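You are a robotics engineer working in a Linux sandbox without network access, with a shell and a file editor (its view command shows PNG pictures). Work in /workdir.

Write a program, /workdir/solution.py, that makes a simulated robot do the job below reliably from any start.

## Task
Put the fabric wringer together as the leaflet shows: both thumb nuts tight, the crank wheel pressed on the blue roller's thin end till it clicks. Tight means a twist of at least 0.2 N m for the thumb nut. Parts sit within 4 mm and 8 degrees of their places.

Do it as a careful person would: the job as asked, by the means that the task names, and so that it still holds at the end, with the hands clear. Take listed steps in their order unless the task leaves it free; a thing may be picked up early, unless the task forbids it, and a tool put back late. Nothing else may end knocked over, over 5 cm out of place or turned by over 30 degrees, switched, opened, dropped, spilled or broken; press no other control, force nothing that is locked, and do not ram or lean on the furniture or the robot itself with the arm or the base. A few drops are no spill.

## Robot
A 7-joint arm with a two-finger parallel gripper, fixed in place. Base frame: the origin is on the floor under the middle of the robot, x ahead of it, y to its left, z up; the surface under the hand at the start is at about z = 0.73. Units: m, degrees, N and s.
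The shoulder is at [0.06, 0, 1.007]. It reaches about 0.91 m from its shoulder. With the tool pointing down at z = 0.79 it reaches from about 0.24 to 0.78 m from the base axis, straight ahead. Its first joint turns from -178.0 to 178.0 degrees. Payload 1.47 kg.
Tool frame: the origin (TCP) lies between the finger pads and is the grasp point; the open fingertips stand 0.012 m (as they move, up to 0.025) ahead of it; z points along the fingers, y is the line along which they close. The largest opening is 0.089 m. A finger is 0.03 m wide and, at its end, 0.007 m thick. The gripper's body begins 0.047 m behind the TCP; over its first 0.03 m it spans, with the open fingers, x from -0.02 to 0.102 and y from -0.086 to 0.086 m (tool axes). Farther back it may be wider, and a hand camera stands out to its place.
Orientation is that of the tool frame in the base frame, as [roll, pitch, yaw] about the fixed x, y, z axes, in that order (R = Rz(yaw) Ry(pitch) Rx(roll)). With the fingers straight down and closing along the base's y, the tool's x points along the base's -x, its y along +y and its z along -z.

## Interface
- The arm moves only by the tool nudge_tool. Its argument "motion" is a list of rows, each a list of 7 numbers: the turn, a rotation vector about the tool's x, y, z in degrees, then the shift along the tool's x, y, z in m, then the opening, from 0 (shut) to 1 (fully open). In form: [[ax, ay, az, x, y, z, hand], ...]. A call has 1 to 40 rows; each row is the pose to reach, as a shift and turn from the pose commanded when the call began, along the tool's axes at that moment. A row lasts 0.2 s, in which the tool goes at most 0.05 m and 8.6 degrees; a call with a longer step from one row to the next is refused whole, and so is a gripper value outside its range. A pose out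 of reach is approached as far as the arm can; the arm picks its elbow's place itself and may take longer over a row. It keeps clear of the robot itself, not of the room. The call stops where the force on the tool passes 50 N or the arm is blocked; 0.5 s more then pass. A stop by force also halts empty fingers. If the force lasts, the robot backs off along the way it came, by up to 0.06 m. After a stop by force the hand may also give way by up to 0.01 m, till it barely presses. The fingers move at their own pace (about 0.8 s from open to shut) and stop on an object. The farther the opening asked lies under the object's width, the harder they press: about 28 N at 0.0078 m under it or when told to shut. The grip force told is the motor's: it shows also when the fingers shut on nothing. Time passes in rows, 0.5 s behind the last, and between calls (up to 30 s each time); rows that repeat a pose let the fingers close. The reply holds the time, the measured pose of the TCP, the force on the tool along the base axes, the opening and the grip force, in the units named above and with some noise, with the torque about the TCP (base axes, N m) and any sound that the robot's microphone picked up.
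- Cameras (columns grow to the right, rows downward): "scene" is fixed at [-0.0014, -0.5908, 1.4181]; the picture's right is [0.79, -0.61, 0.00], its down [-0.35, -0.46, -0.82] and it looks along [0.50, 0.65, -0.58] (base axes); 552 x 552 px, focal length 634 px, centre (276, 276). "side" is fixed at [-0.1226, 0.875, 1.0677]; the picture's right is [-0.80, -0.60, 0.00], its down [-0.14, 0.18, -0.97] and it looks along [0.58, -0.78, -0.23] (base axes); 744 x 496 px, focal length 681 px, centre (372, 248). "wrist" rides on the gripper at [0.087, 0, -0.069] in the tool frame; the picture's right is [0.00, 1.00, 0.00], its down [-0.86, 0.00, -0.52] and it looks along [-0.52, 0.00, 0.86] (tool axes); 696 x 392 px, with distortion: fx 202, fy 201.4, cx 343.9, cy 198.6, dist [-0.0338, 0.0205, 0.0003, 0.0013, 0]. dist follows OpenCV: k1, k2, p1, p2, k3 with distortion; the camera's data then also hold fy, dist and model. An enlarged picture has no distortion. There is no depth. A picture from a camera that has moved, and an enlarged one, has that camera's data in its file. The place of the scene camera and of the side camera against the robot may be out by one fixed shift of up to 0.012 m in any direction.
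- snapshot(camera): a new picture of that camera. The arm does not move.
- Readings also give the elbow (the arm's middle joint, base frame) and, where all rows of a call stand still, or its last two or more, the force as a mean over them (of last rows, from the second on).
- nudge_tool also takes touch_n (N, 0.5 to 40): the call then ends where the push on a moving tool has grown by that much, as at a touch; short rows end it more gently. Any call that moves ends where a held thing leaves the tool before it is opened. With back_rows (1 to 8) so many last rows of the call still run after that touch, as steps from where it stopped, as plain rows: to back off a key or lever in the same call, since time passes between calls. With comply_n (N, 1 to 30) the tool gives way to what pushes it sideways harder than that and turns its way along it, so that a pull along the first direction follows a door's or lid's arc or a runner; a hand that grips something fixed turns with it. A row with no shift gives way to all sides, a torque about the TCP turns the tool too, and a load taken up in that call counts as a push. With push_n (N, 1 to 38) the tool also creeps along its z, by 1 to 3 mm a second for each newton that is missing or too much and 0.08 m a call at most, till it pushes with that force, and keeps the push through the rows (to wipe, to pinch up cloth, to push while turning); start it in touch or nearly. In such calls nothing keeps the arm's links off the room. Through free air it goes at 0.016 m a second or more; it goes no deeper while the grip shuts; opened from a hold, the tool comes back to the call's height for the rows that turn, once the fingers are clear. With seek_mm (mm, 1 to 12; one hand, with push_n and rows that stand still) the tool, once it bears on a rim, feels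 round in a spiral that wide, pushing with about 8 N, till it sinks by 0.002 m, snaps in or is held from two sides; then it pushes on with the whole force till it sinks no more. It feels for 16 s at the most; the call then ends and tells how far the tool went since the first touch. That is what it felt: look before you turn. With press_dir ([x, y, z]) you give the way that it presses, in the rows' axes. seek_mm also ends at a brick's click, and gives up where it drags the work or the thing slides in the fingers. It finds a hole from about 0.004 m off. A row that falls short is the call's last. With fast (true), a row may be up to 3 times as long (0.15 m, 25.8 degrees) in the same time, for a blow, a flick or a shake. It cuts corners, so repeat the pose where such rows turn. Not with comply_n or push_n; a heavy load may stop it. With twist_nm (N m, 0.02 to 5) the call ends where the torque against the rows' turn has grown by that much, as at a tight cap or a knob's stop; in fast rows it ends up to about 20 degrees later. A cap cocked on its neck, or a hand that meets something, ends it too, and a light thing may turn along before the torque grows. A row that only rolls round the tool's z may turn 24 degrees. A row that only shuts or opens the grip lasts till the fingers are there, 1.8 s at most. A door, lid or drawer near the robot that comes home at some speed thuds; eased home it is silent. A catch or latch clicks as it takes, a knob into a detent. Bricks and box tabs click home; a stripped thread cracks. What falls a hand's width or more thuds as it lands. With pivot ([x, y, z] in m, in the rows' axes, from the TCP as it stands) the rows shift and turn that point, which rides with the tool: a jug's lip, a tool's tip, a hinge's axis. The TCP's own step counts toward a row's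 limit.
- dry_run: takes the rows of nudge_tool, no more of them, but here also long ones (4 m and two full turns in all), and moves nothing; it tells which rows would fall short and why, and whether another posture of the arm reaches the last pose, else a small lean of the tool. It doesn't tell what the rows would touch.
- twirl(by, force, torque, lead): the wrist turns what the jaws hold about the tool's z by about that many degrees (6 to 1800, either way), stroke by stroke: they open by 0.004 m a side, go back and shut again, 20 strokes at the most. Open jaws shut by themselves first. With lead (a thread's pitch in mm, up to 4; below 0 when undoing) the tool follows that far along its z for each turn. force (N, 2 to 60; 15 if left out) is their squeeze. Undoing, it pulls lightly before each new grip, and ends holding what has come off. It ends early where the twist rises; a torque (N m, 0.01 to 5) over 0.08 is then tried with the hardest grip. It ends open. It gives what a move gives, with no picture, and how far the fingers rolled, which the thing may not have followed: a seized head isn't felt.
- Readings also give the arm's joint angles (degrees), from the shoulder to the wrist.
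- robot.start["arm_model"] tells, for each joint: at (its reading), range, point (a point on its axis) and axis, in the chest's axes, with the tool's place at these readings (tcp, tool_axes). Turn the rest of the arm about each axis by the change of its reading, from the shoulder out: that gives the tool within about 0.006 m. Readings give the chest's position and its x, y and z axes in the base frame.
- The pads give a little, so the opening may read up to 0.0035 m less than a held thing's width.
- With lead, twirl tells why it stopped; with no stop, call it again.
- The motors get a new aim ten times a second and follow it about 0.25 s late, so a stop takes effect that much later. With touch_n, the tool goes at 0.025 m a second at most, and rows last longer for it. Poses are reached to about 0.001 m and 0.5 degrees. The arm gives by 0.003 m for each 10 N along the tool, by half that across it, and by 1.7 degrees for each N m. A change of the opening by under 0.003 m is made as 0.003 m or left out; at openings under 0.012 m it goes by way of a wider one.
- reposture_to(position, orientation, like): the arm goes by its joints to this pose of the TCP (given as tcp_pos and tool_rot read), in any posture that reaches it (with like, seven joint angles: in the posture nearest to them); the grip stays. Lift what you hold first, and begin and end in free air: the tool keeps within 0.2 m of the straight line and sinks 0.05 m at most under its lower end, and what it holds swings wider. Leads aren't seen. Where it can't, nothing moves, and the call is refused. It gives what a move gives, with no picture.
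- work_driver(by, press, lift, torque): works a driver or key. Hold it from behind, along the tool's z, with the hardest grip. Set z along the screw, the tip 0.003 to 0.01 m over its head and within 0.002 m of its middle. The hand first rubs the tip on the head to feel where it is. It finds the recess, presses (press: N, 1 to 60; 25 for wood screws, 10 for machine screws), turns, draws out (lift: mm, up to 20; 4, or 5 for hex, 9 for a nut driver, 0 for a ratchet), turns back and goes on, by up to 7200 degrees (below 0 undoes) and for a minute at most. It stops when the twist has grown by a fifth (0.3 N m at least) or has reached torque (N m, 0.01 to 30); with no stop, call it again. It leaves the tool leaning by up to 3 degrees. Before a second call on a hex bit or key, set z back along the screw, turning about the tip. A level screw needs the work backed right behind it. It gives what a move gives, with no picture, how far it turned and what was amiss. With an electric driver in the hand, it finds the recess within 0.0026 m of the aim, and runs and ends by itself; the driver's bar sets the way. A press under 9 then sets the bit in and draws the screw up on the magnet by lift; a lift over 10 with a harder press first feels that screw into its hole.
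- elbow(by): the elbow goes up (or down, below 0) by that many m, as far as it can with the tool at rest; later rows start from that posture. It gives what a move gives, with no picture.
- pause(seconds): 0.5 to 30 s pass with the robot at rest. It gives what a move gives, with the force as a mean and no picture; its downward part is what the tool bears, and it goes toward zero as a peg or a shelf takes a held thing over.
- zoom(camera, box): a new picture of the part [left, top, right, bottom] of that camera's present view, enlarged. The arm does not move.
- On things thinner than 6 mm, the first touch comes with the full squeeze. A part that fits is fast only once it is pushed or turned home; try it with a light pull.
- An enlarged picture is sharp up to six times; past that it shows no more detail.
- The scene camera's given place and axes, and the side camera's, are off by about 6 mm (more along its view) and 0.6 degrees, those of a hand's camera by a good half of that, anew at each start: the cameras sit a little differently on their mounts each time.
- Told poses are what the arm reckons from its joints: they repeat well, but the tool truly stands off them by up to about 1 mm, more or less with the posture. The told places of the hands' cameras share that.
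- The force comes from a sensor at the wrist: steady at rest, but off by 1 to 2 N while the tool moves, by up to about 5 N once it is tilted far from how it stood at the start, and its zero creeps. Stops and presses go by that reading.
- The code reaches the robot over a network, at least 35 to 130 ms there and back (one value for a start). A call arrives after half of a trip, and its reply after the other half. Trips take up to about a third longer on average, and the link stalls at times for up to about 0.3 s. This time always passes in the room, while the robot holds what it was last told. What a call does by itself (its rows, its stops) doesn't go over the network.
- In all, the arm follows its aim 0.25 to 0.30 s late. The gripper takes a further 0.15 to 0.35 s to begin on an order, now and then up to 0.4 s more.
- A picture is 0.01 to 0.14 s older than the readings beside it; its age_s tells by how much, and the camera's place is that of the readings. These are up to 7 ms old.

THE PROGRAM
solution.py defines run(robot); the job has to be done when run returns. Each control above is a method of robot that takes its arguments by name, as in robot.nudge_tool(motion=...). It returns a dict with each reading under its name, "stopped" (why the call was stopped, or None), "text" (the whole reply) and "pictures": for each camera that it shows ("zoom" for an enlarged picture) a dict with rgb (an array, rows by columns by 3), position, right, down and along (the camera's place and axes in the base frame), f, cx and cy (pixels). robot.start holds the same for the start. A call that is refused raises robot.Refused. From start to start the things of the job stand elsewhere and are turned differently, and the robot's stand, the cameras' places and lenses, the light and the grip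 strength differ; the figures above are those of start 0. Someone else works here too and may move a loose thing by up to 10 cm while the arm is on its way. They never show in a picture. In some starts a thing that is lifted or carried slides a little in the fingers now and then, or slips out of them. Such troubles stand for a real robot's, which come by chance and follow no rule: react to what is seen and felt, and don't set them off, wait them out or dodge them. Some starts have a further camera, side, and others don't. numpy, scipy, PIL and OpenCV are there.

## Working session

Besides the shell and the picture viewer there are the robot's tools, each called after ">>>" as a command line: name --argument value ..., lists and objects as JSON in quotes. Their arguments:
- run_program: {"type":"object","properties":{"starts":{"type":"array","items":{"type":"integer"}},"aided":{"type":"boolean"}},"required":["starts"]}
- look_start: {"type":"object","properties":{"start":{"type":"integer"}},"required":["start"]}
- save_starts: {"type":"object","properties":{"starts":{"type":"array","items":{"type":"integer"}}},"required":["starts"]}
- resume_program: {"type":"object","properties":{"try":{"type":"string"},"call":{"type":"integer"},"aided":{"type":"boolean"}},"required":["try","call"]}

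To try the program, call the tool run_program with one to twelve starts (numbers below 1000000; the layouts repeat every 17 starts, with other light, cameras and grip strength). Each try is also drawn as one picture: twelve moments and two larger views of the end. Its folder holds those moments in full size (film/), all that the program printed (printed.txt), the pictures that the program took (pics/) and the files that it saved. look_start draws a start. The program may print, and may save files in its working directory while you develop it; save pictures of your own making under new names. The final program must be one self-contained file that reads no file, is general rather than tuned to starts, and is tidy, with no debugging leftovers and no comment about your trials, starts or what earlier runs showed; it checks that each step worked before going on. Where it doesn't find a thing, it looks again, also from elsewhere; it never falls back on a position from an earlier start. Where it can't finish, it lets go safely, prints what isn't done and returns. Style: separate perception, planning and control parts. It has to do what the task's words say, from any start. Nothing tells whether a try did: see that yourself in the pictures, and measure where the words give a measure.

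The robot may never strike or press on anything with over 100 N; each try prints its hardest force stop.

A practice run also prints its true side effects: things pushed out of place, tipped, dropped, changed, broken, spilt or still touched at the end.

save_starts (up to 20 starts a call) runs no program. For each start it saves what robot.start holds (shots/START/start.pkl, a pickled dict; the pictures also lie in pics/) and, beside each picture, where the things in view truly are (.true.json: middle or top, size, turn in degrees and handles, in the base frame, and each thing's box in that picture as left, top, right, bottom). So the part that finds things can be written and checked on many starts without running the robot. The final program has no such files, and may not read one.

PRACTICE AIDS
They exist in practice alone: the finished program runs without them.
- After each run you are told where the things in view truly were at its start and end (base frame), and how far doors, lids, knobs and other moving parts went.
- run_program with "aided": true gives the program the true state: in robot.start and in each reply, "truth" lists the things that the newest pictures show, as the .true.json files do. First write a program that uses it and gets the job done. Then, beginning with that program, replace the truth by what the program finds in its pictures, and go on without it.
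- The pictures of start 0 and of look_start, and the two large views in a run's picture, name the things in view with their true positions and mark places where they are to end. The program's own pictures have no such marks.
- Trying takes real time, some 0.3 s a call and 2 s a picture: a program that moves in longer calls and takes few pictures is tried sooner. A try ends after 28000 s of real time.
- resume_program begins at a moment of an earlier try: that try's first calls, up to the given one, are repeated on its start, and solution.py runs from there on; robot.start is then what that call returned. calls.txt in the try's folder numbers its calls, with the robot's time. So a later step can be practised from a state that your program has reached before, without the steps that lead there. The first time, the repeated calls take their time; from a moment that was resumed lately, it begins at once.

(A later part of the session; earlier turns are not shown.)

```bash
cd /workdir && cat src/42_plan.py
```

```text
class Bench:
    """What is known to be on the table."""

    def __init__(self, height):
        self.height, self.frame, self.outward, self.limit = height, None, X, np.inf
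        self.fitted, self.loose, self.cradles, self.spots = [], [], [], []

    def place_frame(self, frame, height):
        self.height = height
        self.frame = self.on_mat(frame)
        sides = [e * frame[:3, axis] for e in ENDS for axis in (0, 1)]
        self.outward = max(sides, key=lambda side: side @ frame[:3, 3])

    def wanted(self, kind):
        """How many parts of a kind are still to be fitted."""
        return sum(s.kind is kind for s in LEAFLET) - sum(k is kind for k, _ in self.fitted)

    def lacks(self, kind):
        return sum(i.kind is kind and i.merit > 0.52 for i in self.loose) < self.wanted(kind)

    def take_in(self, found):
        """Keeps the likeliest of the known and the newly seen parts, as many as are wanted."""
        items = [i for i in sifted(self.loose + found) if i.middle @ self.outward < self.limit]
        self.loose = [item for n, item in enumerate(items)
                      if sum(i.kind is item.kind for i in items[:n]) < self.wanted(item.kind)]

    def note_layout(self):
        """Learns from the parts as laid out which way the mat runs and where it surely is."""
        long_parts = [i for i in self.loose if i.kind.patch is not None]
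        points = np.array([self.frame[:3, 3], *(i.middle for i in long_parts)])[:, :2]
        if len(points) > 3:
            across = np.append(np.linalg.eigh(np.cov(points.T))[1][:, 0], 0)
            self.outward = across * np.sign(across @ self.outward)
            self.limit = (points @ self.outward[:2]).max() + 0.07
            self.take_in([])
        self.cradles = [(i.kind.cradle, self.on_mat(i.anchor())) for i in long_parts if i.kind.cradle]
        places = np.array([self.frame[:3, 3], *(i.middle for i in self.loose)])
        places += 0.2 * (places.mean(axis=0) - places)
        self.spots = [self.on_mat(pose(a + s * (b - a))) for s in (0, 0.25, 0.5)
                      for a, b in itertools.permutations(places, 2)]

    def on_mat(self, where):
        return shifted(where, (self.height - where[2, 3]) * Z)

    def in_frame(self, item):
        middle = apply(inverse(self.frame), item.middle)
        return bool((np.abs(middle[:2]) < FRAME.solid.bounds[1, :2] + 0.01).all())

    def wringer(self):
        if self.frame is None:
            return []
        return [(FRAME.solid, self.frame), *((k.room, self.frame @ at) for k, at in self.fitted)]

    def bodies(self, without=None):
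        return [*self.wringer(), *self.cradles,
                *((i.kind.room, i.pose) for i in self.loose if i is not without)]

    def floor(self, points, item=None):
        """Height of the surface under each point.  Beside the mat it's known only at an item."""
        heights = np.full(len(points), self.height)
        if item is not None:
            outline = apply(item.pose, item.kind.skin)
            lowest = outline[:, 2].min()
            if lowest < self.height - 4 * MM:
                brink = (outline[outline[:, 2] < lowest + 1.5 * MM] @ self.outward).max()
                heights[points @ self.outward < brink - MM] = lowest
        return heights

    def gap(self, points, without=None, enough=0.03):
        """How far the points stay from all things on the table, up to a distance that is enough."""
        low, high = points.min(axis=0) - enough, points.max(axis=0) + enough
        for solid, where in self.bodies(without):
            corners = apply(where, solid.corners)
            if (corners.max(axis=0) > low).all() and (corners.min(axis=0) < high).all():
                local = apply(inverse(where), points)
                near = ((local > solid.bounds[0] - enough) & (local < solid.bounds[1] + enough)).all(1)
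                if near.any():
                    enough = min(enough, solid.distance(local[near]).min())
                    if enough <= 0:
                        break
        return enough

    def free_spots(self, item, count):
        """Roomy places on the mat, not far from an item."""
        def merit(spot):
            room = self.gap(spot[None, :3, 3] + 0.02 * Z, item, 0.07)
            from_frame = FRAME.solid.distance(apply(inverse(self.frame), [spot[:3, 3]]))[0]
            return (room + 0.3 * min(from_frame, 0.14) - 0.1 * abs(np.hypot(*spot[:2, 3]) - 0.47)
                    - 0.05 * np.linalg.norm(spot[:3, 3] - item.middle))

        chosen = []
        for spot in sorted(self.spots, key=merit, reverse=True):
            if len(chosen) < count and all(gap_between(spot, s)[0] > 0.05 for s in chosen):
                chosen.append(spot)
        return chosen


class Grip:
    """A way to hold a part, as the tool's pose in the part's frame.

    The fingers close along `closing` and point along `down`, leaning by `tilt` degrees about the
    closing line.  The point `centre` of the part lies `depth` behind their tips and `side` toward
    the hand camera.  Lengths in millimetres.
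    """

    def __init__(self, width, centre, closing, down, depth, side=0, tilt=0, cost=0.0):
        along = turn(closing, tilt) @ down
        axes = np.array([np.cross(closing, along), closing, along]).T
        self.pose = pose(np.array(centre) * MM - axes @ (side * MM, 0, fingertip(width) - depth * MM), axes)
        self.width, self.cost = width, cost


def fitting_grips(kind):
    """The grips with which a part can go in.  On a long part, an end lies under the camera."""
    def both_ways(centre, closing, down, choices):
        return [Grip(kind.across, centre, e * closing, down, *choice) for e in ENDS for choice in choices]

    if kind is PAN:
        return both_ways((0, 0, 16), Y, -Z, [(9.5, 18)])
    if kind is BAR:
        return both_ways((0, 0, 12), Y, -Z, [(10, -25)])
    if kind in (BLUE_ROLLER, WHITE_ROLLER):
        return both_ways((0, 0, 0), Y, X, [(9, 18), (5, 18, 0, 0.3)])
    if kind is ROD:
        return both_ways((0, 0, 0), Y, X, [(7, -27), (4, -27, 0, 0.3)])
    if kind is SPRING:
        return both_ways((0, 0, 20), X, -Z, [(5, side, 0, abs(side) / 10) for side in (0, -8, 8)])
    if kind is NUT:
        return both_ways((0, 0, 15), Y, -Z, [(12, 0)])[:1]
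    if kind is WHEEL:
        return both_ways((0, 0, 25), Y, -Z, [(11.6, 0, tilt, abs(abs(tilt) - 45) / 50)
                                             for tilt in (-55, -45, -35, 35, 45)])[:5]
    depth = 6.5 if kind is BEARING else 4
    return both_ways((0, 0, 9), X, -Z, [(depth, side, 0, abs(side) / 20) for side in (0, -7, 7)]
                     + [(3, 0, tilt, 1.0) for tilt in (-15, 15)])


def shifting_grips(item, rest):
    """The best grips on a small part that keep the fingers off the table now and in a new rest."""
    kind, (down, later) = item.kind, (p[:3, :3].T @ -Z for p in (item.pose, rest))
    if not kind.round:
        jaws = [(kind.across, X), (0.030, Y)]
    else:
        tipped = [unit(np.cross(Z, d)) for d in (down, later) if abs(d[2]) < 0.97]
        jaws = [(kind.across, c) for c in tipped[:1] or [turn(Z, a) @ X for a in range(0, 180, 30)]]
    skin = kind.solid.skin(MM) / MM
    offsets = np.array(list(itertools.product(range(-20, 21), np.arange(-8, 12.1, 0.5))))
    grips = []
    for (width, axis), e, tilt in itertools.product(jaws, ENDS, TILTS):
        closing = e * axis
        if max(abs(closing @ down), abs(closing @ later)) > 0.2:
            continue
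        contact = skin[skin @ closing > (skin @ closing).max() - 0.1]
        contact = contact[::1 + len(contact) // 80]
        centre = contact.mean(axis=0) - closing * (contact @ closing).mean()
        level = unit(down - closing * (closing @ down))
        along = turn(closing, tilt) @ level
        plane = np.array([np.cross(along, closing), along])
        free = np.all([(centre + offsets @ plane) @ d + 15 * abs(plane[0] @ d) < (skin @ d).max() - 1.5
                       for d in (down, later)], axis=0)
        within = ((contact - centre) @ plane.T)[None] - offsets[:, None]
        bite = np.minimum(15 - np.abs(within[..., 0]), -within[..., 1]).clip(0, 3).mean(axis=1) / 3
        costs = np.where(free & (bite > 0.08), 0.3 / (bite + 0.01) + np.abs(offsets[:, 0]) / 30, np.inf)
        for index in {np.where(zone, costs, np.inf).argmin()
                      for zone in (True, offsets[:, 0] > 7, offsets[:, 0] < -7)}:
            if np.isfinite(costs[index]):
                side, depth = offsets[index]
                grips.append(Grip(width, centre, closing, level, depth, side, tilt,
                                  costs[index] + (tilt / 60) ** 2 / 2))
    return grips


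def placings(kind, rest, spots):
    """Poses of a small part that stands in a given way on the spots, turned every way."""
    rest = shifted(rest, -apply(rest, kind.solid.middle) * (1, 1, 0)
                   - Z * apply(rest, kind.skin)[:, 2].min())
    return [spot @ spin(Z, yaw) @ rest for spot in spots for yaw in range(0, 360, 30)]


class Plan:
    """How a part gets from where it lies to a goal: pick and put are poses of the tool."""

    def __init__(self, cost, grip, pick, opening, goal, drop):
        self.cost, self.grip, self.pick, self.opening = cost, grip, pick, opening
        self.goal, self.drop, self.shifting = goal, drop, False


class Planner:
    """Chooses grips, postures and paths that keep the hand clear of everything."""

    MARGIN = 0.018

    def __init__(self, kinematics, bench, eye):
        self.kinematics, self.bench, self.eye = kinematics, bench, eye
        self.spurned = []

    def efforts(self, tools, lift=0.06):
        """The strain of each tool pose, infinite unless the arm can also rise from it."""
        tools = np.array(tools).reshape(-1, 4, 4)
        efforts = np.full(len(tools), np.inf)
        sane = tools[:, 2, 2] < -0.25
        if sane.any():
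            both = np.concatenate([tools[sane], [shifted(t, lift * Z) for t in tools[sane]]])
            efforts[sane] = self.kinematics.postures(both)[1].reshape(2, -1).max(axis=0)
        return efforts

    def aversion(self, tool):
        """A cost for trying again at a pose of the tool at which something went wrong."""
        gaps = [gap_between(tool, other) for other in self.spurned]
        return sum(2.5 for distance, angle in gaps if distance < 0.02 and angle < 8)

    def off_floor(self, tool, width, item=None):
        points = apply(tool, hand_skin(width))
        height = points[:, 2] - self.bench.floor(points, item)
        return height.min() > 1.2 * MM and height[hand_skin(width)[:, 2] < -0.04].min() > 5 * MM

    def crowding(self, tool, opening, without, least=2.3 * MM):
        """A cost for how near the hand comes to other things, at a pose and just above it."""
        skin = hand_skin(opening)
        fingers, body = (apply(tool, skin[(skin[:, 2] > -0.04) == low]) for low in (True, False))
        gap = min(self.bench.gap(points + rise * Z, without, 0.012 + extra) - extra
                  for points, extra in ((fingers, 0), (body, 3 * MM)) for rise in (0, 0.02, 0.05, 0.1))
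        return np.inf if gap < least else (1 - gap / 0.012) ** 2

    def hidden(self, item, tool):
        """Whether the wringer stands between the hand camera and an item."""
        eye = apply(tool, self.eye)
        rays = item.surroundings(0) - eye
        lengths = np.linalg.norm(rays, axis=1)
        return any((solid.cast(apply(inverse(where), eye), rays @ where[:3, :3])[0] < 1 - 0.01 / lengths).any()
                   for solid, where in self.bench.wringer())

    def best_pick(self, item, grips, likenesses, without):
        """Cost, tool pose and opening of the easiest way to take an item with one of the grips."""
        picks = [(item.pose @ like @ g.pose, g.width) for like in likenesses for g in grips]
        picks = [(tool, width) for tool, width in picks
                 if tool[2, 2] < -0.45 and self.off_floor(tool, width, item)]
        efforts = self.efforts([tool for tool, _ in picks]) + [self.aversion(p[0]) for p in picks]
        if item.kind.patch is not None:
            efforts += [8 * (1 + tool[2, 2]) for tool, _ in picks]
        best = (np.inf, None, None)
        for index in np.argsort(efforts):
            tool, width = picks[index]
            for spare, narrowness in ((0.016, 0), (0.007, 0.4)):
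                cost = efforts[index] + narrowness
                if cost < best[0]:
                    cost += self.crowding(tool, width + spare, without)
                    cost += 1.5 * (item.kind in SMALL_KINDS and self.hidden(item, hovering(tool)))
                    best = min(best, (cost, tool, width + spare), key=lambda option: option[0])
        return best

    def best_put(self, item, grip, goals, drops):
        """Cost, goal and height of release of the easiest way to bring a gripped item there."""
        opening = grip.width + RELEASE
        options = []
        for goal in goals:
            for drop in drops:
                tool = shifted(goal @ grip.pose, drop * Z)
                if tool[2, 2] < -0.25 and self.off_floor(tool, grip.width):
                    crowding = self.crowding(tool, opening, item)
                    if np.isfinite(crowding):
                        cost = 0.5 * crowding + (drop - drops[0]) / 0.01 + self.aversion(tool)
                        options.append((cost, goal, drop, tool))
                        break
        if not options:
            return np.inf, None, None
        tools = [o[3] for o in options]
        costs = np.minimum(self.efforts(tools), self.efforts(tools, 0.018) + 0.7)
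        costs += [o[0] for o in options]
        return costs.min(), *options[costs.argmin()][1:3]

    def plan(self, item, grips, goals, drops=(0.0,), likenesses=(UPRIGHT,), patience=12):
        """The cheapest way to bring an item to one of the goals, or None."""
        best = None
        for grip in sorted(grips, key=lambda g: g.cost):
            if patience == 0:
                break
            if not self.off_floor(shifted(goals[0] @ grip.pose, drops[-1] * Z), grip.width):
                continue
            taking, pick, opening = self.best_pick(item, [grip], likenesses, item)
            if np.isfinite(taking):
                putting, goal, drop = self.best_put(item, grip, goals, drops)
                if np.isfinite(putting):
                    patience -= 1
                    if best is None or grip.cost + taking + putting < best.cost:
                        best = Plan(grip.cost + taking + putting, grip, pick, opening, goal, drop)
        return best

    def suits(self, item, plan):
        """Whether a plan's pick is still clear of the things around the item."""
        return np.isfinite(self.crowding(plan.pick, plan.opening, item, 1.6 * MM))

    def plan_fitting(self, item, step):
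        """The way from where an item lies straight into the wringer, if there is one."""
        kind = item.kind
        likenesses = [like for like in kind.likenesses
                      if kind.patch is not None or (item.pose @ like)[2, 2] > 0.95]
        return self.plan(item, fitting_grips(kind), [self.bench.frame @ s for s in step.seats],
                         step.drops, likenesses)

    def plan_shifting(self, item):
        """The way to a roomy spot: upright if possible, else lying so that it can be stood up."""
        kind, spots = item.kind, self.bench.free_spots(item, 4)
        uprights = (UPRIGHT, END_FOR_END) if kind in (SPRING, BEARING) else (UPRIGHT,)
        for rest in uprights:
            plan = self.plan(item, shifting_grips(item, rest), placings(kind, rest, spots[:2]))
            if plan:
                return plan
        down = item.pose[:3, :3].T @ -Z
        side = unit(down * (1, 1, 0)) if abs(down[2]) < 0.9 else Y
        if not kind.round:
            side = Y * (np.sign(side[1]) or 1)
        lying = pose(rotation=aligning(side, -Z))
        grips = [grip for rest in uprights for grip in shifting_grips(Item(kind, lying), rest)
                 if (rest @ grip.pose)[2, 2] < -0.45]
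        goals = placings(kind, lying, spots)
        costs = np.array([self.best_pick(Item(kind, goal), grips, [UPRIGHT], item)[0]
                          for goal in goals])
        goals = [goals[i] for i in np.argsort(costs)[:6] if np.isfinite(costs[i])]
        return self.plan(item, shifting_grips(item, lying), goals) if goals else None

    def plan_dragging(self, item):
        """Where the shut fingers press on a hemmed-in part, and the way to draw it out, or None."""
        outline = apply(item.pose, item.kind.skin)
        central = outline[np.hypot(*(outline - item.middle)[:, :2].T) < 0.016]
        top = item.middle * (1, 1, 0) + (central[:, 2].max() + fingertip(0)) * Z
        here, options = self.bench.gap(outline, item), []
        for yaw in range(0, 360, 15):
            way = 0.04 * turn(Z, yaw) @ X
            gaps = [self.bench.gap(outline + share * way, item) for share in (0.2, 0.4, 0.7, 1)]
            if min(gaps) > min(here, 4 * MM) - MM:
                astray = min(np.hypot(*(item.middle + way - s[:3, 3])[:2]) for s in self.bench.spots)
                options.append((astray / 3 - gaps[-1] - min(gaps), way))
        for _, way in sorted(options, key=lambda option: option[0]):
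            tools = [pose(top, downward(heading(way) + yaw)) for yaw in (0, 180, 90, -90)]
            costs = self.efforts(tools) + (0, 0, 1, 1) + [
                self.aversion(t) + sum(self.crowding(shifted(t, share * way), 0, item)
                                       for share in (0, 0.5, 1)) for t in tools]
            if np.isfinite(costs.min()):
                return tools[costs.argmin()], way
        return None

    def cleared(self, tool, cloud):
        """The pose, raised till a cloud of points that rides with the tool is clear of all."""
        while True:
            points = apply(tool, cloud)
            room = min(self.bench.gap(points, None, self.MARGIN),
                       points[:, 2].min() - self.bench.height)
            if room > self.MARGIN - 0.1 * MM:
                return tool
            tool = shifted(tool, max(self.MARGIN - room, 5 * MM) * Z)

    def within_reach(self, tool, cloud):
        """The nearest pose in free air that the arm reaches: more upright, or nearer its middle."""
        outward = (tool[:3, 3] - self.kinematics.shoulder) * (1, 1, 0)
        inward = unit(outward) * np.sign(0.4 - np.linalg.norm(outward))
        lean, axis = angle_between(tool[:3, 2], -Z), np.cross(tool[:3, 2], -Z)
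        righted = [pose(tool[:3, 3], turn(axis, by) @ tool[:3, :3])
                   for by in np.arange(2, min(lean, 15) + 0.1, 2)]
        for option in [tool, *righted, *(shifted(tool, by * inward) for by in np.arange(1, 20) * 0.015)]:
            free = self.cleared(option, cloud)
            if np.isfinite(self.efforts([free], 0.015)[0]):
                return free
        return None

    def path(self, start, joints, end, end_joints, cloud):
        """Waypoints that rise over whatever lies between two poses, and turn as the joints do."""
        turned = np.abs(end_joints - joints)[4:].max()
        count = math.ceil(max(1, gap_between(start, end)[0] / 0.025, turned / 12))
        shares = np.linspace(0, 1, count + 1)
        guides = self.kinematics.forward(joints + np.outer(shares, end_joints - joints))[0]
        ends = np.array([start[:3, 3], end[:3, 3]]) - guides[[0, -1], :3, 3] * (1, 1, 0)
        poses = [pose(guide[:3, 3] * (1, 1, 0) + ends[0] + s * (ends[1] - ends[0]), guide[:3, :3])
                 for s, guide in zip(shares, guides)]
        poses[0], poses[-1] = start, end
        heights = np.array([self.cleared(p, cloud)[2, 3] for p in poses])
        heights = np.minimum(np.maximum.accumulate(heights),
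                             np.maximum.accumulate(heights[::-1])[::-1])
        heights = ndimage.maximum_filter1d(heights, 3, mode="nearest")
        return [shifted(p, (h - p[2, 3]) * Z) for p, h in zip(poses, heights)] + [end]


def hovering(pick):
    """The tool pose from which the hand has its last look at a part."""
    return shifted(pick @ pose(-0.05 * Z), 0.025 * Z)


def viewpoint(camera, point, yaw, distance, aside=15, lean=0):
    """The tool pose from which a point lies that far from the hand camera.

    aside: the angle from the fingers' direction to the point.  lean: how far the fingers point
    away from straight down, toward the camera's side.
    """
    rotation = downward(yaw) @ turn(Y, lean)
    return pose(point - rotation @ (camera.told[:3, 3] + distance * turn(Y, -aside) @ Z), rotation)


class Step:
    """One line of the leaflet: a part and its place in the frame (millimetres).

    entry: how far from its place it first meets the frame.  turns: the ways round in which it
    may go there.  drops: how far above its place it may be let go, the best first.  way: the
    direction from which it comes.
    """

    def __init__(self, kind, place, entry, turns=(UPRIGHT,), drops=(0,), way=Z):
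        self.kind, self.entry, self.drops, self.way = kind, entry * MM, np.array(drops) * MM, way
        self.seats = [pose(np.array(place) * MM) @ t for t in turns]
        self.nudges = [(7, 4 * MM)] if kind in (NUT, WHEEL) else [(6, 0), (9, 0), (12, 0)]
        self.play = (1, 1, 0.5, 2, 2, 2) if kind in SMALL_KINDS else (1.2, 0.7, 0.4, 0.3, 0.3, 0.5)

    def mishaps(self):
        """Where the part may have been caught on the way to its seat."""
        seat, middle = self.seats[0], pose(self.kind.solid.middle)
        tilts = (0, 30, -30, 60, -60, 90) if self.kind is SPRING else (0,)
        caught = [shifted(seat @ middle @ spin(X, tilt) @ inverse(middle), rise * self.way)
                  for tilt in tilts for rise in np.arange(0, self.entry + 8 * MM, 4 * MM)
                  if tilt or rise]
        if self.kind is ROD:
            caught += [pose(seat[:3, 3] + (e * 7 * MM, 0, 4 * MM), turn(Y, 2 * e) @ seat[:3, :3])
                       for e in ENDS]
        return caught


RELEASE = 6 * MM
TILTS = (0, -15, 15, -32, 32, -45, 45, -58, 58)
ANY_WAY = [spin(Z, yaw) for yaw in range(0, 360, 30)]
LEAFLET = [
    Step(PAN, (0, 0, 13.3), 5.3),
    *(Step(BEARING, (e * 105, 0, 27.3), 106.7, drops=range(50, 80, 2)) for e in ENDS),
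    Step(BLUE_ROLLER, (0, 0, 52.3), 88.7, [LYING]),
    Step(WHITE_ROLLER, (0, 0, 88.3), 52.7, [LYING]),
    *(Step(BLOCK, (e * 105, 0, 95.3), 38.7, drops=(0, 2, 4, 8)) for e in ENDS),
    *(Step(SPRING, (e * 105, 0, 113.3), 20.7, drops=(4.5,)) for e in ENDS),
    Step(BAR, (0, 0, 134), 26),
    *(Step(NUT, (e * 105, e * 17.5, 146), 14, ANY_WAY) for e in ENDS),
    *(Step(ROD, (0, e * 45.5, 70.5), 11,
           [pose(e * np.clip(20 - lean, 0, 8) / 2 * MM * Y) @ spin(X, -e * lean) @ LYING
            for lean in (40, 35, 30, 25, 20, 15, 13.5, 12, 9, 3)], range(0, 80, 2)) for e in ENDS),
    Step(WHEEL, (120.5, 0, 52.3), 17, [LYING @ way for way in ANY_WAY], way=X),
]
```

```bash
cd /workdir && cat src/50_arm.py src/52_move.py src/60_scout.py
```

```text
# ======================================================================================
# Control
# ======================================================================================

class Setback(Exception):
    """A step went wrong in a way that a fresh look and another try may mend."""


class Arm:
    """Moves the tool by poses in the base frame and keeps the latest readings."""

    GIVE = 0.3 * MM

    def __init__(self, robot):
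        self.robot, self.clicked = robot, False
        self._read(robot.start)
        self.aim = self.tool
        self.opening = self.width

    def _read(self, reply):
        rotation = Rotation.from_euler("xyz", reply["tool_rot"], degrees=True).as_matrix()
        self.tool = pose(reply["tcp_pos"], rotation)
        self.joints = np.array(reply["joint angles"])
        self.force = np.array(reply.get("mean force") or reply["ft_force"])
        self.torque = np.array(reply["wrist_torque"])
        self.width = reply["grip_width"]
        self.text = reply["text"]
        heard = [line for line in self.text.splitlines() if line.startswith("heard")]
        self.clicked |= any("snap" in line or "click" in line for line in heard)

    def _rows(self, poses):
        hand = min(1.0, self.opening / FULL_OPENING)
        steps = [inverse(self.aim) @ p for p in poses]
        return [[*rotation_vector(s[:3, :3]).tolist(), *s[:3, 3].tolist(), hand] for s in steps]

    def _track(self, expected):
        """Keeps the commanded pose in step with the measured one, past the arm's small scatter."""
        shift = self.tool[:3, 3] - expected[:3, 3]
        lean = rotation_vector(self.tool[:3, :3] @ expected[:3, :3].T)
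        slack = 0.8 * MM + 0.3 * MM * np.linalg.norm(self.force)
        shift -= np.clip(shift, -slack, slack)
        lean -= np.clip(lean, -0.5, 0.5)
        self.aim = pose(expected[:3, 3] + shift, turn(lean, np.linalg.norm(lean)) @ expected[:3, :3])

    def follow(self, waypoints, stride=0.04, swing=8.0, hold=0, **options):
        """Goes through the poses.  Returns None, or why it stopped: touch, lost or blocked."""
        poses = between([self.aim, *waypoints], stride, swing)[1:]
        poses += poses[-1:] * hold
        while poses:
            count = 1
            while count < min(40, len(poses)) and gap_between(self.aim, poses[count])[1] < 165:
                count += 1
            batch, poses = poses[:count], poses[count:]
            reply = self.robot.nudge_tool(motion=self._rows(batch), **options)
            self._read(reply)
            why = reply["stopped"] or ""
            if "as much as was asked" in why:
                self._track(self._nearest_on([self.aim, *batch]))
                return "touch"
            if why or "out of reach" in self.text:
                self.aim = self.tool
                return "lost" if "left the tool" in why else "blocked"
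            self._track(batch[-1])
        return None

    def _nearest_on(self, poses):
        fine = between(poses, 0.2 * MM, 0.3)
        places = np.array([p[:3, 3] + 0.03 * p[:3, 0] for p in fine])
        here = self.tool[:3, 3] + 0.03 * self.tool[:3, 0]
        return fine[np.linalg.norm(places - here, axis=1).argmin()]

    def move(self, *waypoints, **options):
        """A move through free air, which nothing ought to stop."""
        why = self.follow(waypoints, **options)
        if why:
            raise Setback({"lost": "the part left the fingers", "touch": "the hand met something",
                           "blocked": "the arm stopped short"}[why])

    def feel(self, target, newtons, stride=0.005):
        """A slow move that ends at a touch.  Returns whether it touched."""
        why = self.follow([target], stride=stride, touch_n=newtons)
        if why == "lost":
            raise Setback("the part left the fingers")
        return why is not None

    def push(self, direction, newtons, seek=0):
        """Presses on with a steady force, and gives way to the sides or feels round for a hole."""
        before, manner = self.force, {"seek_mm": seek / MM} if seek else {"comply_n": 1}
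        reply = self.robot.nudge_tool(motion=self._rows([self.aim] * 4), push_n=newtons,
                                      press_dir=(direction @ self.aim[:3, :3]).tolist(), **manner)
        self._read(reply)
        if "left the tool" in (reply["stopped"] or ""):
            raise Setback("the part left the fingers")
        pressing = max(0, (before - self.force) @ direction)
        self.aim = shifted(self.tool, self.GIVE * pressing * direction)

    def true_up(self):
        """Takes out most of the small miss between the commanded pose and the measured one."""
        miss = np.clip(self.aim[:3, 3] - self.tool[:3, 3], -MM, MM)
        self.follow([shifted(self.aim, 0.7 * miss)])

    def set_opening(self, opening):
        self.opening = max(0.0, opening)
        self.follow([self.aim])

    def reaches(self, waypoints):
        """Whether the arm, from its present posture, gets through the poses."""
        stride, swing = 0.05, 12.0
        while len(poses := between([self.aim, *waypoints], stride, swing)[1:]) > 40:
            stride, swing, waypoints = stride * 1.3, swing * 1.3, waypoints[::-2][::-1]
        return "every row is in reach" in self.robot.dry_run(motion=self._rows(poses))["text"]

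    def reposture(self, target, joints):
        """Goes to a pose by way of the joints.  Returns whether there was a way."""
        angles = Rotation.from_matrix(target[:3, :3]).as_euler("xyz", degrees=True)
        try:
            reply = self.robot.reposture_to(position=target[:3, 3].tolist(),
                                            orientation=angles.tolist(), like=joints.tolist())
        except self.robot.Refused:
            return False
        self._read(reply)
        self._track(target)
        if reply["stopped"]:
            self.aim = self.tool
            raise Setback(reply["stopped"])
        return True

    def rest(self):
        """Stands still for a moment, for a steady reading of the force."""
        self._read(self.robot.pause(seconds=0.5))

    def twirl(self, degrees, pitch, torque=None):
        """Screws what is between the fingers.  Returns how far, and if the torque was reached."""
        limit = {"torque": torque} if torque else {}
        reply = self.robot.twirl(by=float(np.clip(degrees, -1800, 1800)), lead=pitch / MM, **limit)
        self._read(reply)
        self.aim, self.opening = self.tool, self.width
        return abs(reply["fingers rolled"]), "rose to the torque" in (reply["stopped"] or "")


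class Hand:
    """Takes the hand, and the part in it, through free air and up to things."""

    def __init__(self, arm, planner):
        self.arm, self.planner = arm, planner
        self.load = None

    def body(self):
        return hand_solid(round(self.arm.width, 4)), self.arm.tool

    def bodies(self):
        """The hand and its load, as things that hide others."""
        loads = [(self.load.kind.room, self.arm.tool @ self.load.pose)] if self.load else []
        return [self.body(), *loads]

    def cloud(self):
        """Points on the hand and its load, in the tool frame."""
        points = hand_skin(round(max(self.arm.width, self.arm.opening), 3))
        if self.load:
            points = np.vstack([points, apply(self.load.pose, self.load.kind.skin)])
        return points

    def move(self, *waypoints, stride=0.04):
        self.arm.move(*waypoints, stride=min(stride, 0.03) if self.load else stride, hold=1)
        if self.load and self.arm.width < self.load.kind.across / 2:
            raise Setback("the part left the fingers")

    def free_pose(self, tool):
        """The nearest pose that is clear of all things and within reach."""
        free = self.planner.within_reach(tool, self.cloud())
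        if free is None:
            raise Setback("a place is out of reach")
        return free

    def _path(self, end):
        joints, strain = self.planner.kinematics.postures([end])
        if not np.isfinite(strain[0]):
            raise Setback("a place is out of reach")
        return self.planner.path(self.arm.aim, self.arm.joints, end, joints[0], self.cloud())

    def aloft(self, tool):
        """The same turn of the tool, high up where the arm can swing freely."""
        shoulder = self.planner.kinematics.shoulder
        outward = unit((tool[:3, 3] - shoulder) * (1, 1, 0))
        wrist = shoulder * (1, 1, 0) + 0.42 * outward + (self.planner.bench.height + 0.32) * Z
        return pose(wrist + 0.15 * tool[:3, 2] * (1, 1, 0), tool[:3, :3])

    def swing(self, end):
        """Goes by the arm's joints, from high up, to a pose that is high up too."""
        here = self.arm.aim[:3, 3]
        plain = self.aloft(pose(here, downward(heading(here - self.planner.kinematics.shoulder))))
        joints, strain = self.planner.kinematics.postures([end, plain])
        if not np.isfinite(strain[0]):
            raise Setback("a place is out of reach")
        if not self.arm.reposture(end, joints[0]):
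            if not self.arm.reposture(plain, joints[1]):
                self.arm.follow([plain])
            if not self.arm.reposture(end, joints[0]):
                raise Setback("the arm finds no way to change its posture")

    def travel(self, end):
        """Goes to a pose over everything between; changes the arm's posture if it has to."""
        path = self._path(end)
        if not self.arm.reaches(path):
            self.rise()
            self.arm.follow([shifted(self.aloft(self.arm.aim), -0.1 * Z), self.aloft(self.arm.aim)])
            self.swing(self.aloft(end))
            path = self._path(end)
        self.move(*path)

    def rise(self):
        """Goes up till it is clear of all things."""
        above = self.planner.cleared(self.arm.aim, self.cloud())
        if above[2, 3] > self.arm.aim[2, 3]:
            free = self.planner.within_reach(self.arm.aim, self.cloud())
            straight = free is None or np.hypot(*(free - above)[:2, 3]) > MM
            self.arm.follow([above if straight else free], stride=0.02)

    def let_go(self):
        """Opens the fingers a little and draws them back."""
        self.load = None
        self.arm.set_opening(self.arm.width + RELEASE + 0.5 * MM)
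        self.arm.follow([self.arm.aim @ pose(-0.02 * Z)], stride=0.007)
        self.rise()

    def drag(self, item, tool, way):
        """Draws a part along the table, with the shut fingers pressing on its top."""
        self.arm.opening = 0.0
        self.travel(self.free_pose(shifted(tool, 0.03 * Z)))
        self.move(shifted(tool, (self.arm.aim[2, 3] - tool[2, 3]) * Z), shifted(tool, 8 * MM * Z))
        if self.arm.feel(shifted(tool, -0.018 * Z), 3, 0.003):
            self.arm.follow([shifted(self.arm.aim, way)], stride=0.004, push_n=5)
            item.pose = shifted(item.pose, 0.75 * way)
        item.seen_closely = False
        self.rise()

    def grip(self, item, plan):
        """From just above: lowers the fingers round a part and closes them."""
        above = shifted(plan.pick, 0.03 * Z)
        if gap_between(self.arm.aim, above)[1] > 10:
            self.travel(self.free_pose(hovering(plan.pick)))
        self.move(shifted(above, max(0, self.arm.aim[2, 3] - above[2, 3]) * Z), above)
        self.arm.feel(plan.pick, 4)
        if self.arm.tool[2, 3] > plan.pick[2, 3] + 2.5 * MM:
            raise Setback("the fingers met something on the way down")
        self.arm.set_opening(0)
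        if not -4 * MM < self.arm.width - plan.grip.width < 2 * MM:
            self.arm.set_opening(plan.opening)
            raise Setback("the fingers didn't close on the part")
        missed = apply(inverse(self.arm.tool), plan.pick[:3, 3]) * (1, 0, 1)
        self.load = Item(item.kind, shifted(inverse(plan.grip.pose), missed))
        self.planner.bench.loose.remove(item)


# ======================================================================================
# The job
# ======================================================================================

TABLE_HEIGHT = 0.73


class Scout:
    """Takes the hand camera to where things can be seen, and keeps the bench up to date."""

    def __init__(self, hand, camera):
        self.hand, self.arm, self.camera = hand, hand.arm, camera
        self.planner, self.bench = hand.planner, hand.planner.bench
        self.shoulder = self.planner.kinematics.shoulder
        self.doubted = []

    def look(self, points):
        return self.camera.look(self.arm.tool, points)

    def look_around(self, centre, radius):
        return self.look(centre + radius * np.array([X, Y, -X, -Y]) @ self.arm.tool[:3, :3].T)

    def look_at_load(self, points=()):
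        """A view of the load and the points, the tool's pose, and what may hide the load."""
        tool = self.arm.tool
        view = self.look([*apply(tool, self.hand.load.surroundings(0.012)), *points])
        return view, tool, [self.hand.body(), *self.bench.wringer()]

    def on_bench(self, azimuth, radius):
        """The point of the mat's plane at that azimuth and distance from the shoulder."""
        return self.shoulder * (1, 1, 0) + radius * turn(Z, azimuth) @ X + self.bench.height * Z

    def stand(self, point, yaw, distance, aside=15, lean=0):
        tool = viewpoint(self.camera, point, yaw, distance, aside, lean)
        self.hand.travel(self.hand.free_pose(tool))

    def screens(self, without=None):
        """All that may hide a part from the hand camera."""
        return [*self.hand.bodies(), *self.bench.wringer(),
                *(item.body for item in self.bench.loose if item is not without)]

    # The frame

    def frame_near(self, centre, span):
        """The frame's pose, if it shows around a point from where the hand stands."""
        centre = centre * (1, 1, 0) + self.bench.height * Z
        view = self.look_around(centre + 0.05 * Z, span / 2)
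        found = sifted(find(view, [FRAME], centre, span + 0.1, self.hand.bodies()))
        return found[0].pose if found else None

    def find_frame(self):
        """Looks over the table from high up till it has seen the frame."""
        first = heading(self.arm.tool[:3, 3] - self.shoulder)
        for azimuth in np.clip(first + np.array([0, 45, -45, 90, -90]), -130, 130):
            centre = self.on_bench(azimuth, 0.45)
            self.hand.swing(viewpoint(self.camera, centre, azimuth, 0.46, 20, 15))
            view = self.look_around(centre, 1.0)
            for spot in colour_spots(view, FRAME, view.colours["green"], centre, 1.4)[:2]:
                self.stand(spot, heading(spot - self.shoulder), 0.37, 20, 15)
                frame = self.frame_near(spot, 0.4)
                if frame is not None:
                    return frame
        raise Setback("the frame is nowhere to be seen")

    def calibrate(self, frame):
        """Looks at the frame from three sides, to learn the camera's mount and the frame's pose."""
        across = heading(frame[:3, 1] * np.sign(frame[:3, 1] @ (frame[:3, 3] - self.shoulder)))
        looks = []
        for yaw in (across + 75, across, across - 75):
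            self.stand(frame[:3, 3], yaw, 0.34, 12)
            view = self.look(Item(FRAME, frame).surroundings(0.02))
            looks.append((view, self.hand.body()))
        frame = self.camera.calibrate(looks, frame)
        if frame is None:
            raise Setback("the frame doesn't show as expected")
        self.bench.place_frame(frame, frame[2, 3])

    def touch_base(self):
        """Feels for the frame's base plate, which tells the height that the pictures leave open."""
        frame = self.bench.frame
        across = heading(frame[:3, 1] * np.sign(frame[:3, 1] @ (frame[:3, 3] - self.shoulder)))
        touch = pose(apply(frame, (BASE_PLATE[5] * MM + fingertip(0.02)) * Z), downward(across))
        self.arm.opening = 0.02
        self.hand.travel(shifted(touch, 0.18 * Z))
        self.hand.move(shifted(touch, 0.025 * Z))
        if not self.arm.feel(shifted(touch, -0.02 * Z), 3, 0.003):
            raise Setback("the frame isn't where it was seen")
        error = self.arm.tool[2, 3] - touch[2, 3]
        self.hand.move(shifted(touch, 0.18 * Z))
        self.camera.lower(-error)
        self.bench.place_frame(frame, frame[2, 3] + error)

    def track_frame(self, view, added=()):
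        """Measures the frame's pose anew.  Returns whether it is still about where it was.

        added: a (kind, seat) pair that is taken to be fitted too.
        """
        fitted, frame = [*self.bench.fitted, *added], self.bench.on_mat(self.bench.frame)
        screens = [*self.hand.bodies(), *((k.room, frame @ at) for k, at in fitted if k is not BAR)]
        seen = Item(CAPPED_FRAME if any(kind is BAR for kind, _ in fitted) else FRAME, frame)
        for reach in (4 * MM, 2 * MM):
            seen = refine(seen, [view], (4, 4, 1, 0, 0, 1.5), reach, [screens])
        found = seen.merit > (0.5 if seen.kind is FRAME else 0.36)
        if found:
            self.bench.frame = seen.pose
        return found

    def refind_frame(self):
        """Looks for a frame that has been moved, from one side after another."""
        centre = self.bench.frame[:3, 3]
        for yaw in heading(centre - self.shoulder) + np.array([0, 60, -60]):
            self.stand(centre, yaw, 0.38, 15, 10)
            frame = self.frame_near(centre, 0.5)
            if frame is not None:
                self.bench.frame = frame
                if self.track_frame(self.look(Item(FRAME, frame).surroundings(0.01))):
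                    return
        raise Setback("the frame is nowhere to be seen")

    # The loose parts

    def note(self, view, kinds, centre, span):
        """Adds the parts that a view shows to those that are known."""
        for group in ([k for k in kinds if k in LONG_KINDS], [k for k in kinds if k is WHEEL],
                      [k for k in kinds if k in SMALL_KINDS and k is not WHEEL]):
            known = [*self.hand.bodies(), *self.bench.wringer(),
                     *(i.body for i in self.bench.loose
                       if i.merit > 0.55 and i.kind.solid.radius > 0.035 and i.kind not in group)]
            found = sifted(find(view, group, centre, span, known))
            for item in found:
                if any(item.kind is d.kind and item.clashes(d) for d in self.doubted):
                    item.merit = min(item.merit, 0.41)
            self.bench.take_in(found)

    def survey(self, kinds, least=0, first=None):
        """Looks down from one station after another till enough parts of these kinds are known."""
        frame, outward = self.bench.frame[:3, 3], self.bench.outward
        stations = [frame + out * outward + aside * np.cross(Z, outward) for out, aside in SURVEY]
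        for count, centre in enumerate(stations if first is None else [first, *stations]):
            if count >= least and not any(self.bench.lacks(kind) for kind in kinds):
                return
            yaw = heading(outward + unit((centre - self.shoulder) * (1, 1, 0)) / 2)
            self.stand(centre, yaw, 0.42, 15, 15)
            self.note(self.look_around(centre, 0.22), kinds, centre, 0.8)

    def beside(self, item, outlook):
        """Tool poses near an outlook that give a second view of an item, the best first."""
        cloud, options = self.hand.cloud(), []
        for offset, cost in ((0.075 * Y, 0), (-0.075 * Y, 0), (-0.08 * X, 0.3)):
            tool = self.planner.cleared(shifted(outlook, outlook[:3, :3] @ offset * (1, 1, 0)), cloud)
            share = Sighting.of(self.camera.at(tool), *item.body, screens=self.bench.wringer()).share
            options.append((cost - 3 * share + 2 * gap_between(tool, self.arm.tool)[0]
                            + 4 * (tool - outlook)[2, 3], tool))
        costs = self.planner.efforts([o[1] for o in options], 0.02) / 4 + [o[0] for o in options]
        return [options[i][1] for i in np.argsort(costs) if np.isfinite(costs[i])]

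    def confirm(self, item, outlook):
        """Measures a loose part from an outlook and from beside it; forgets it if it isn't there."""
        views, screens = [], []
        for tool in [*self.beside(item, outlook)[:1], outlook]:
            self.hand.travel(tool)
            views.append(self.look(item.surroundings(0.025)))
            screens.append(self.screens(item))
        seen = locate(item, views, screens, self.bench.height)
        if seen is None or seen.kind is not item.kind:
            self.bench.loose.remove(item)
            self.doubted.append(item)
            self.bench.take_in([seen] if seen else [])
            raise Setback("it isn't where it was seen")
        item.pose, item.merit = seen.nearest_likeness(item.pose), max(seen.merit, 0.9)
        item.seen_closely = True
        for other in self.bench.loose:
            if other is not item and views[-1].shows(views[-1].project(other.surroundings(0))).all():
                again = refine(other, views[-1:], (2, 2, 0.5, 0, 0, 4), 3 * MM, [self.screens(other)])
                if again.merit > 0.6 and again.share > 0.7:
                    other.pose = again.pose

    def vantages(self, item):
        """Tool poses from which much of a part in or by the wringer shows, the best first."""
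        cloud, here, options = self.hand.cloud(), heading(self.arm.tool[:3, 0]), []
        middle = self.bench.frame[:3, 3] * (1, 1, 0) + item.middle * Z
        if item.kind in LONG_KINDS:
            yaws = heading(item.anchor()[:3, 1]) + np.array([0, -25, 25, 180, 155, 205])
            stands = itertools.product(yaws, (0,), (26, 10, -3))
        else:
            stands = itertools.product(here + np.array([0, 90, -90, 180]), (0, 0.7), (15,))
        for yaw, inward, aside in stands:
            point = item.middle + inward * (middle - item.middle)
            tool = self.planner.cleared(viewpoint(self.camera, point, yaw, 0.22, aside), cloud)
            share = Sighting.of(self.camera.at(tool), *item.body, screens=self.bench.wringer()).share
            options.append((abs(wrap(yaw - here)) / 300 + inward / 10 - aside / 200 - 2 * share, tool))
        costs = self.planner.efforts([o[1] for o in options], 0.02) / 4 + [o[0] for o in options]
        return [options[i][1] for i in np.argsort(costs) if np.isfinite(costs[i])]

    def inspect(self, item):
        """Measures a loose part from where it shows well."""
        self.confirm(item, [*self.vantages(item), self.arm.aim][0])

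    def sight_fitted(self, step):
        """Whether the part of a step shows in its seat, and if not, where near it, if at all."""
        kind, seat, doubtful = step.kind, step.seats[0], []
        for tool in self.vantages(Item(kind, self.bench.frame @ seat))[:3]:
            self.hand.travel(tool)
            view = self.look(Item(kind, self.bench.frame @ seat).surroundings(0.04))
            if not (self.track_frame(view, [(kind, seat)]) or self.track_frame(view)):
                continue
            frame, screens = self.bench.frame, [*self.hand.bodies(), *self.bench.wringer()]
            seated = recognise(Item(kind, frame @ seat), view, screens, step.play)
            amiss = max((recognise(Item(kind, frame @ at), view, screens, (2, 2, 1.5, 3, 3, 3))
                         for at in step.mishaps()), key=lambda item: item.merit)
            lead = seated.merit + 0.12 - amiss.merit
            doubtful.append((lead, seated.merit, amiss))
            if seated.merit > 0.6 and sum(d[0] for d in doubtful) > 0:
                return True, None
        if sum(d[0] for d in doubtful) > 0 and max(d[1] for d in doubtful) > 0.45:
            return True, None
        return False, max((d[2] for d in doubtful if d[2].merit > 0.55), key=lambda i: i.merit,
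                          default=None)


SURVEY = [(-0.06, -0.27), (-0.08, 0), (-0.06, 0.27), (0.05, 0.15), (0.05, -0.15), (-0.22, -0.15),
          (-0.22, 0.15), (-0.05, 0.5), (-0.05, -0.5)]
```

```bash
cd /workdir && cat src/70_job.py
```

```text
class Assembly:
    """Fits the parts one by one, checks each, and tries again after a setback."""

    TRIES = 8
    OFFSETS = np.array([(0, 0), (0, 0), (0, 1), (0, -1), (1, 0), (-1, 0)]) * 2 * MM
    ASIDE = 0.085  # the top bar hides the frame from the hand camera unless it is held this far off
    THREAD, PITCH, TIGHT = 6 * MM, 1 * MM, 0.35

    def __init__(self, robot):
        self.arm = Arm(robot)
        self.bench = Bench(TABLE_HEIGHT)
        camera = HandCamera(robot, self.arm.tool)
        self.planner = Planner(Kinematics(robot.start), self.bench, camera.told[:3, 3])
        self.hand = Hand(self.arm, self.planner)
        self.scout = Scout(self.hand, camera)
        self.plan, self.hold, self.origin = None, None, None
        self.aims, self.attempt = [], 0

    def persist(self, name, action):
        """Does a thing, anew after each setback, till it works or has failed too often."""
        for self.attempt in range(1, self.TRIES + 1):
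            try:
                return action()
            except Setback as setback:
                print(f"{name}: {setback}")
                self.recover()
        raise Setback(f"{name}: given up")

    def recover(self):
        """Gets the hand clear.  Takes note that it has lost its part, or else of where it failed."""
        if self.hand.load and self.arm.width < self.hand.load.kind.across / 2:
            self.hand.load = None
        else:
            self.planner.spurned += self.aims
        self.aims = []
        self.hand.rise()

    def get_ready(self):
        self.scout.calibrate(self.scout.find_frame())
        self.scout.touch_base()
        self.scout.survey(LONG_KINDS + SMALL_KINDS, least=3)
        self.bench.note_layout()

    # Taking and setting down

    def approach(self, item, plan):
        """Hovers over a part and looks.  Returns whether the plan still suits what it sees."""
        self.arm.opening = plan.opening
        outlook = self.hand.free_pose(hovering(plan.pick))
        if item.kind in SMALL_KINDS and self.planner.hidden(item, outlook):
            outlook = [*self.scout.vantages(item), outlook][0]
        before = item.pose
        self.scout.confirm(item, outlook)
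        distance, angle = gap_between(before, item.pose)
        plan.pick = item.pose @ inverse(before) @ plan.pick
        return distance < 8 * MM and angle < 7 and self.planner.suits(item, plan)

    def take(self, item, planning):
        """Picks a part up as a planning function says.  Returns whether there was a way."""
        for _ in range(4):
            plan = planning(item)
            if plan is None:
                return False
            self.aims = [plan.pick]
            if self.approach(item, plan):
                self.plan = plan
                if self.origin is None or not self.bench.in_frame(item):
                    self.origin = plan.pick @ inverse(plan.grip.pose)
                self.hand.grip(item, plan)
                self.hold = Hold(self.hand.load, *self.scout.look_at_load())
                self.hand.load = self.hold.load
                if self.hold.looks[1].merit < 0.4 and self.attempt <= 3:
                    self.bench.loose.append(item)
                    self.hand.let_go()
                    raise Setback("it doesn't lie in the fingers as it should")
                self.hand.move(shifted(self.arm.aim, 0.02 * Z), stride=0.007)
                return True
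        raise Setback("the part doesn't keep still")

    def set_down(self, goal):
        """Puts the part that is in the fingers down at a pose on the mat."""
        self.hand.travel(self.hand.free_pose(shifted(goal @ inverse(self.hand.load.pose), 0.04 * Z)))
        self.hand.load, _ = self.hold.review(*self.scout.look_at_load())
        tool = goal @ inverse(self.hand.load.pose)
        self.hand.move(shifted(tool, self.arm.aim[2, 3] * Z - tool[2, 3] * Z), shifted(tool, 0.012 * Z))
        self.arm.feel(shifted(tool, -6 * MM * Z), 3, 0.002)
        self.bench.loose.append(Item(self.hand.load.kind, goal))
        self.hand.let_go()

    def fetch(self, step):
        """Gets a part for the step into the fingers, held so that it can go into its place."""
        kind = step.kind
        for _ in range(5):
            if not any(item.kind is kind for item in self.bench.loose):
                self.scout.survey([kind], first=self.bench.on_mat(self.arm.tool)[:3, 3])
            items = [item for item in self.bench.loose if item.kind is kind]
            if not items:
                raise Setback("it is nowhere to be seen")
            plans = {item: self.planner.plan_fitting(item, step) for item in items}
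            item = min(items, key=lambda i: (plans[i].cost if plans[i] else 100) - i.merit)
            if not plans[item] and not item.seen_closely:
                self.scout.inspect(item)
            if self.take(item, lambda i: self.planner.plan_fitting(i, step)):
                return
            if kind in SMALL_KINDS and self.take(item, self.planner.plan_shifting):
                self.plan.shifting = True
                self.set_down(self.plan.goal)
            elif dragging := self.planner.plan_dragging(item):
                self.aims = [dragging[0]]
                self.hand.drag(item, *dragging)
            else:
                item.seen_closely = False
                raise Setback("the hand can't get at it")
        raise Setback("it doesn't come to lie so that it can be fitted")

    # Fitting

    def tool_at(self, step, seat, rise):
        """The tool pose that holds the part that far out from its seat."""
        return self.bench.frame @ shifted(seat, rise * step.way) @ inverse(self.hand.load.pose)

    def rise_of(self, step, seat):
        """How far out from its seat the part in the fingers is."""
        where = inverse(self.bench.frame) @ self.arm.tool @ self.hand.load.pose
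        return (where[:3, 3] - seat[:3, 3]) @ step.way

    def watch_load(self, points=()):
        """Takes a picture of the load and the points.  A part that has slid is put back."""
        view, *holding = self.scout.look_at_load(points)
        self.hand.load, slid = self.hold.review(view, *holding)
        if slid and self.attempt <= 3:
            self.aims = []
            self.set_down(self.origin)
            raise Setback("it has slid in the fingers")
        return view

    def sight(self, step, seat):
        """Measures the frame and the part in the fingers in one picture."""
        view = self.watch_load(Item(step.kind, self.bench.frame @ seat).surroundings(0.05))
        if not self.scout.track_frame(view):
            self.scout.refind_frame()
            raise Setback("the frame has been moved")

    def aim_at(self, step, seat):
        """From over the frame: brings the part to just before its entry, with a look or two."""
        load, frame = self.hand.load, self.bench.frame
        start = max(step.entry, self.plan.drop) + 0.012
        near = self.tool_at(step, seat, start)
        lowest = apply(near @ load.pose, load.kind.skin)[:, 2].min()
        lookout = shifted(near, max(0, frame[2, 3] + FRAME.solid.bounds[1, 2] + 0.015 - lowest) * Z)
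        if step.kind is BAR:
            lookout = shifted(lookout, -self.ASIDE * frame[:3, 1] * np.sign(frame[:3, 1] @ frame[:3, 3]))
        self.hand.travel(self.hand.free_pose(lookout))
        self.sight(step, seat)
        near = self.tool_at(step, seat, start)
        over = pose(near[:3, 3] * (1, 1, 0) + self.arm.aim[:3, 3] * Z, self.arm.aim[:3, :3])
        self.hand.move(over, near, stride=0.02)
        if step.kind is BAR:
            self.watch_load()
        else:
            self.sight(step, seat)

    def line_up(self, step):
        """Chooses the way into its place for the part in the fingers, and aims.  Returns the seat."""
        plan, goals = self.plan, [self.bench.frame @ seat for seat in step.seats]
        _, goal, drop = self.planner.best_put(None, plan.grip, goals, step.drops)
        if goal is None:
            raise Setback("the hand can't get it to its place")
        plan.goal, plan.drop, self.aims = goal, drop, [shifted(goal @ plan.grip.pose, drop * Z)]
        seat = inverse(self.bench.frame) @ goal
        self.aim_at(step, seat)
        return seat

    def lower(self, step, seat, rise, newtons=4):
        """Goes straight on till the part is that far out from its seat, or meets something."""
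        way = self.bench.frame[:3, :3] @ step.way
        target = shifted(self.arm.aim, (rise - self.rise_of(step, seat)) * way)
        self.arm.feel(target, newtons, 0.003)

    def back_off(self, step, seat, rise):
        way = self.bench.frame[:3, :3] @ step.way
        self.hand.move(shifted(self.arm.aim, (rise - self.rise_of(step, seat)) * way), stride=0.005)

    def ease_in(self, step, seat, rise):
        """Takes the part in to a depth, guided by the edges.  Returns whether it got there."""
        self.lower(step, seat, rise - 2 * MM)
        for newtons, seek in step.nudges:
            if self.rise_of(step, seat) > rise:
                self.arm.push(self.bench.frame[:3, :3] @ -step.way, newtons, seek)
        return self.rise_of(step, seat) < rise

    def enter(self, step, seat, stop):
        """Gets the part past its entry and on till it is that far out from its seat."""
        across = np.cross(step.way, Y), Y
        for number, offset in enumerate(self.OFFSETS):
            aimed, start = shifted(seat, offset @ across), max(step.entry, stop) + 4 * MM
            if number:
                self.aim_at(step, seat)
            self.hand.move(self.tool_at(step, aimed, start), stride=0.005)
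            self.arm.true_up()
            stages = sorted({max(step.entry - 8 * MM, stop + 2 * MM), stop + 2 * MM}, reverse=True)
            if all(self.ease_in(step, seat, rise) for rise in stages):
                return
            self.back_off(step, seat, start)
        self.set_down(self.origin)
        raise Setback("it doesn't go into its place")

    def tighten(self, seat):
        """Turns the nut that sits on its stud down till it is tight."""
        load, self.hand.load, turned = self.hand.load, None, 0
        self.arm.set_opening(NUT.across + 8 * MM)
        for _ in range(5):
            left = max(0, self.THREAD - turned / 360 * self.PITCH)
            nut = pose(apply(self.bench.frame @ seat, left * Z), turn(Z, heading(self.arm.aim[:3, 0])))
            self.hand.move(nut @ pose(self.plan.grip.pose[:3, 3], downward(0)))
            rolled, tight = self.arm.twirl(1080, self.PITCH, self.TIGHT)
            turned += rolled
            if tight and turned / 360 * self.PITCH > self.THREAD / 2:
                return
            if tight:
                self.arm.twirl(-turned - 540, -self.PITCH)
                self.arm.set_opening(0)
                self.hand.load = load
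                raise Setback("it binds before it is down")
        raise Setback("it doesn't come tight")

    def press_home(self, step, seat):
        """Pushes the wheel along the roller's thin end till it clicks, and evens out the play."""
        for newtons in (4, 5, 5, 5, 5):
            if not self.arm.clicked:
                self.lower(step, seat, -0.016, newtons)
        if not self.arm.clicked:
            self.back_off(step, seat, step.entry + 4 * MM)
            raise Setback("it doesn't click")
        self.back_off(step, seat, 0)

    def check(self, step):
        """Looks whether the part sits in its place; if it lies near it, it counts as loose."""
        seated, stray = self.scout.sight_fitted(step)
        if stray:
            self.bench.loose.append(stray)
        if not seated:
            raise Setback("it doesn't sit right" if stray else "it isn't in its place")
        self.bench.fitted.append((step.kind, step.seats[0]))
        self.origin = None

    def fit(self, step):
        if self.hand.load and self.attempt % 3 == 0:
            self.set_down(self.origin)
        elif self.hand.load and self.plan.shifting:
            self.set_down(self.plan.goal)
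        if not self.hand.load:
            self.fetch(step)
        seat = self.line_up(step)
        if step.kind is WHEEL:
            self.arm.clicked = False
            self.enter(step, seat, step.entry - 8 * MM)
            self.press_home(step, seat)
        elif step.kind is NUT:
            self.enter(step, seat, self.THREAD)
            self.tighten(seat)
        else:
            self.enter(step, seat, self.plan.drop)
            if self.plan.drop == 0:
                self.arm.push(-Z, 5)
        self.hand.let_go()
        self.check(step)

    def withdraw(self):
        """Sets down what is still in the fingers and takes the hand away."""
        if self.hand.load:
            self.set_down(self.origin)
        self.hand.rise()
        self.hand.travel(self.hand.aloft(self.arm.aim))


def run(robot):
    assembly = Assembly(robot)
    try:
        assembly.persist("frame", assembly.get_ready)
        while len(assembly.bench.fitted) < len(LEAFLET):
            step = LEAFLET[len(assembly.bench.fitted)]
            assembly.persist(step.kind.name, functools.partial(assembly.fit, step))
        print("The wringer is assembled.")
    except Setback:
        missing = LEAFLET[len(assembly.bench.fitted):]
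        print("Not fitted:", ", ".join(step.kind.name for step in missing))
    try:
        assembly.withdraw()
    except Setback as setback:
        print(f"Withdrawing: {setback}")
```

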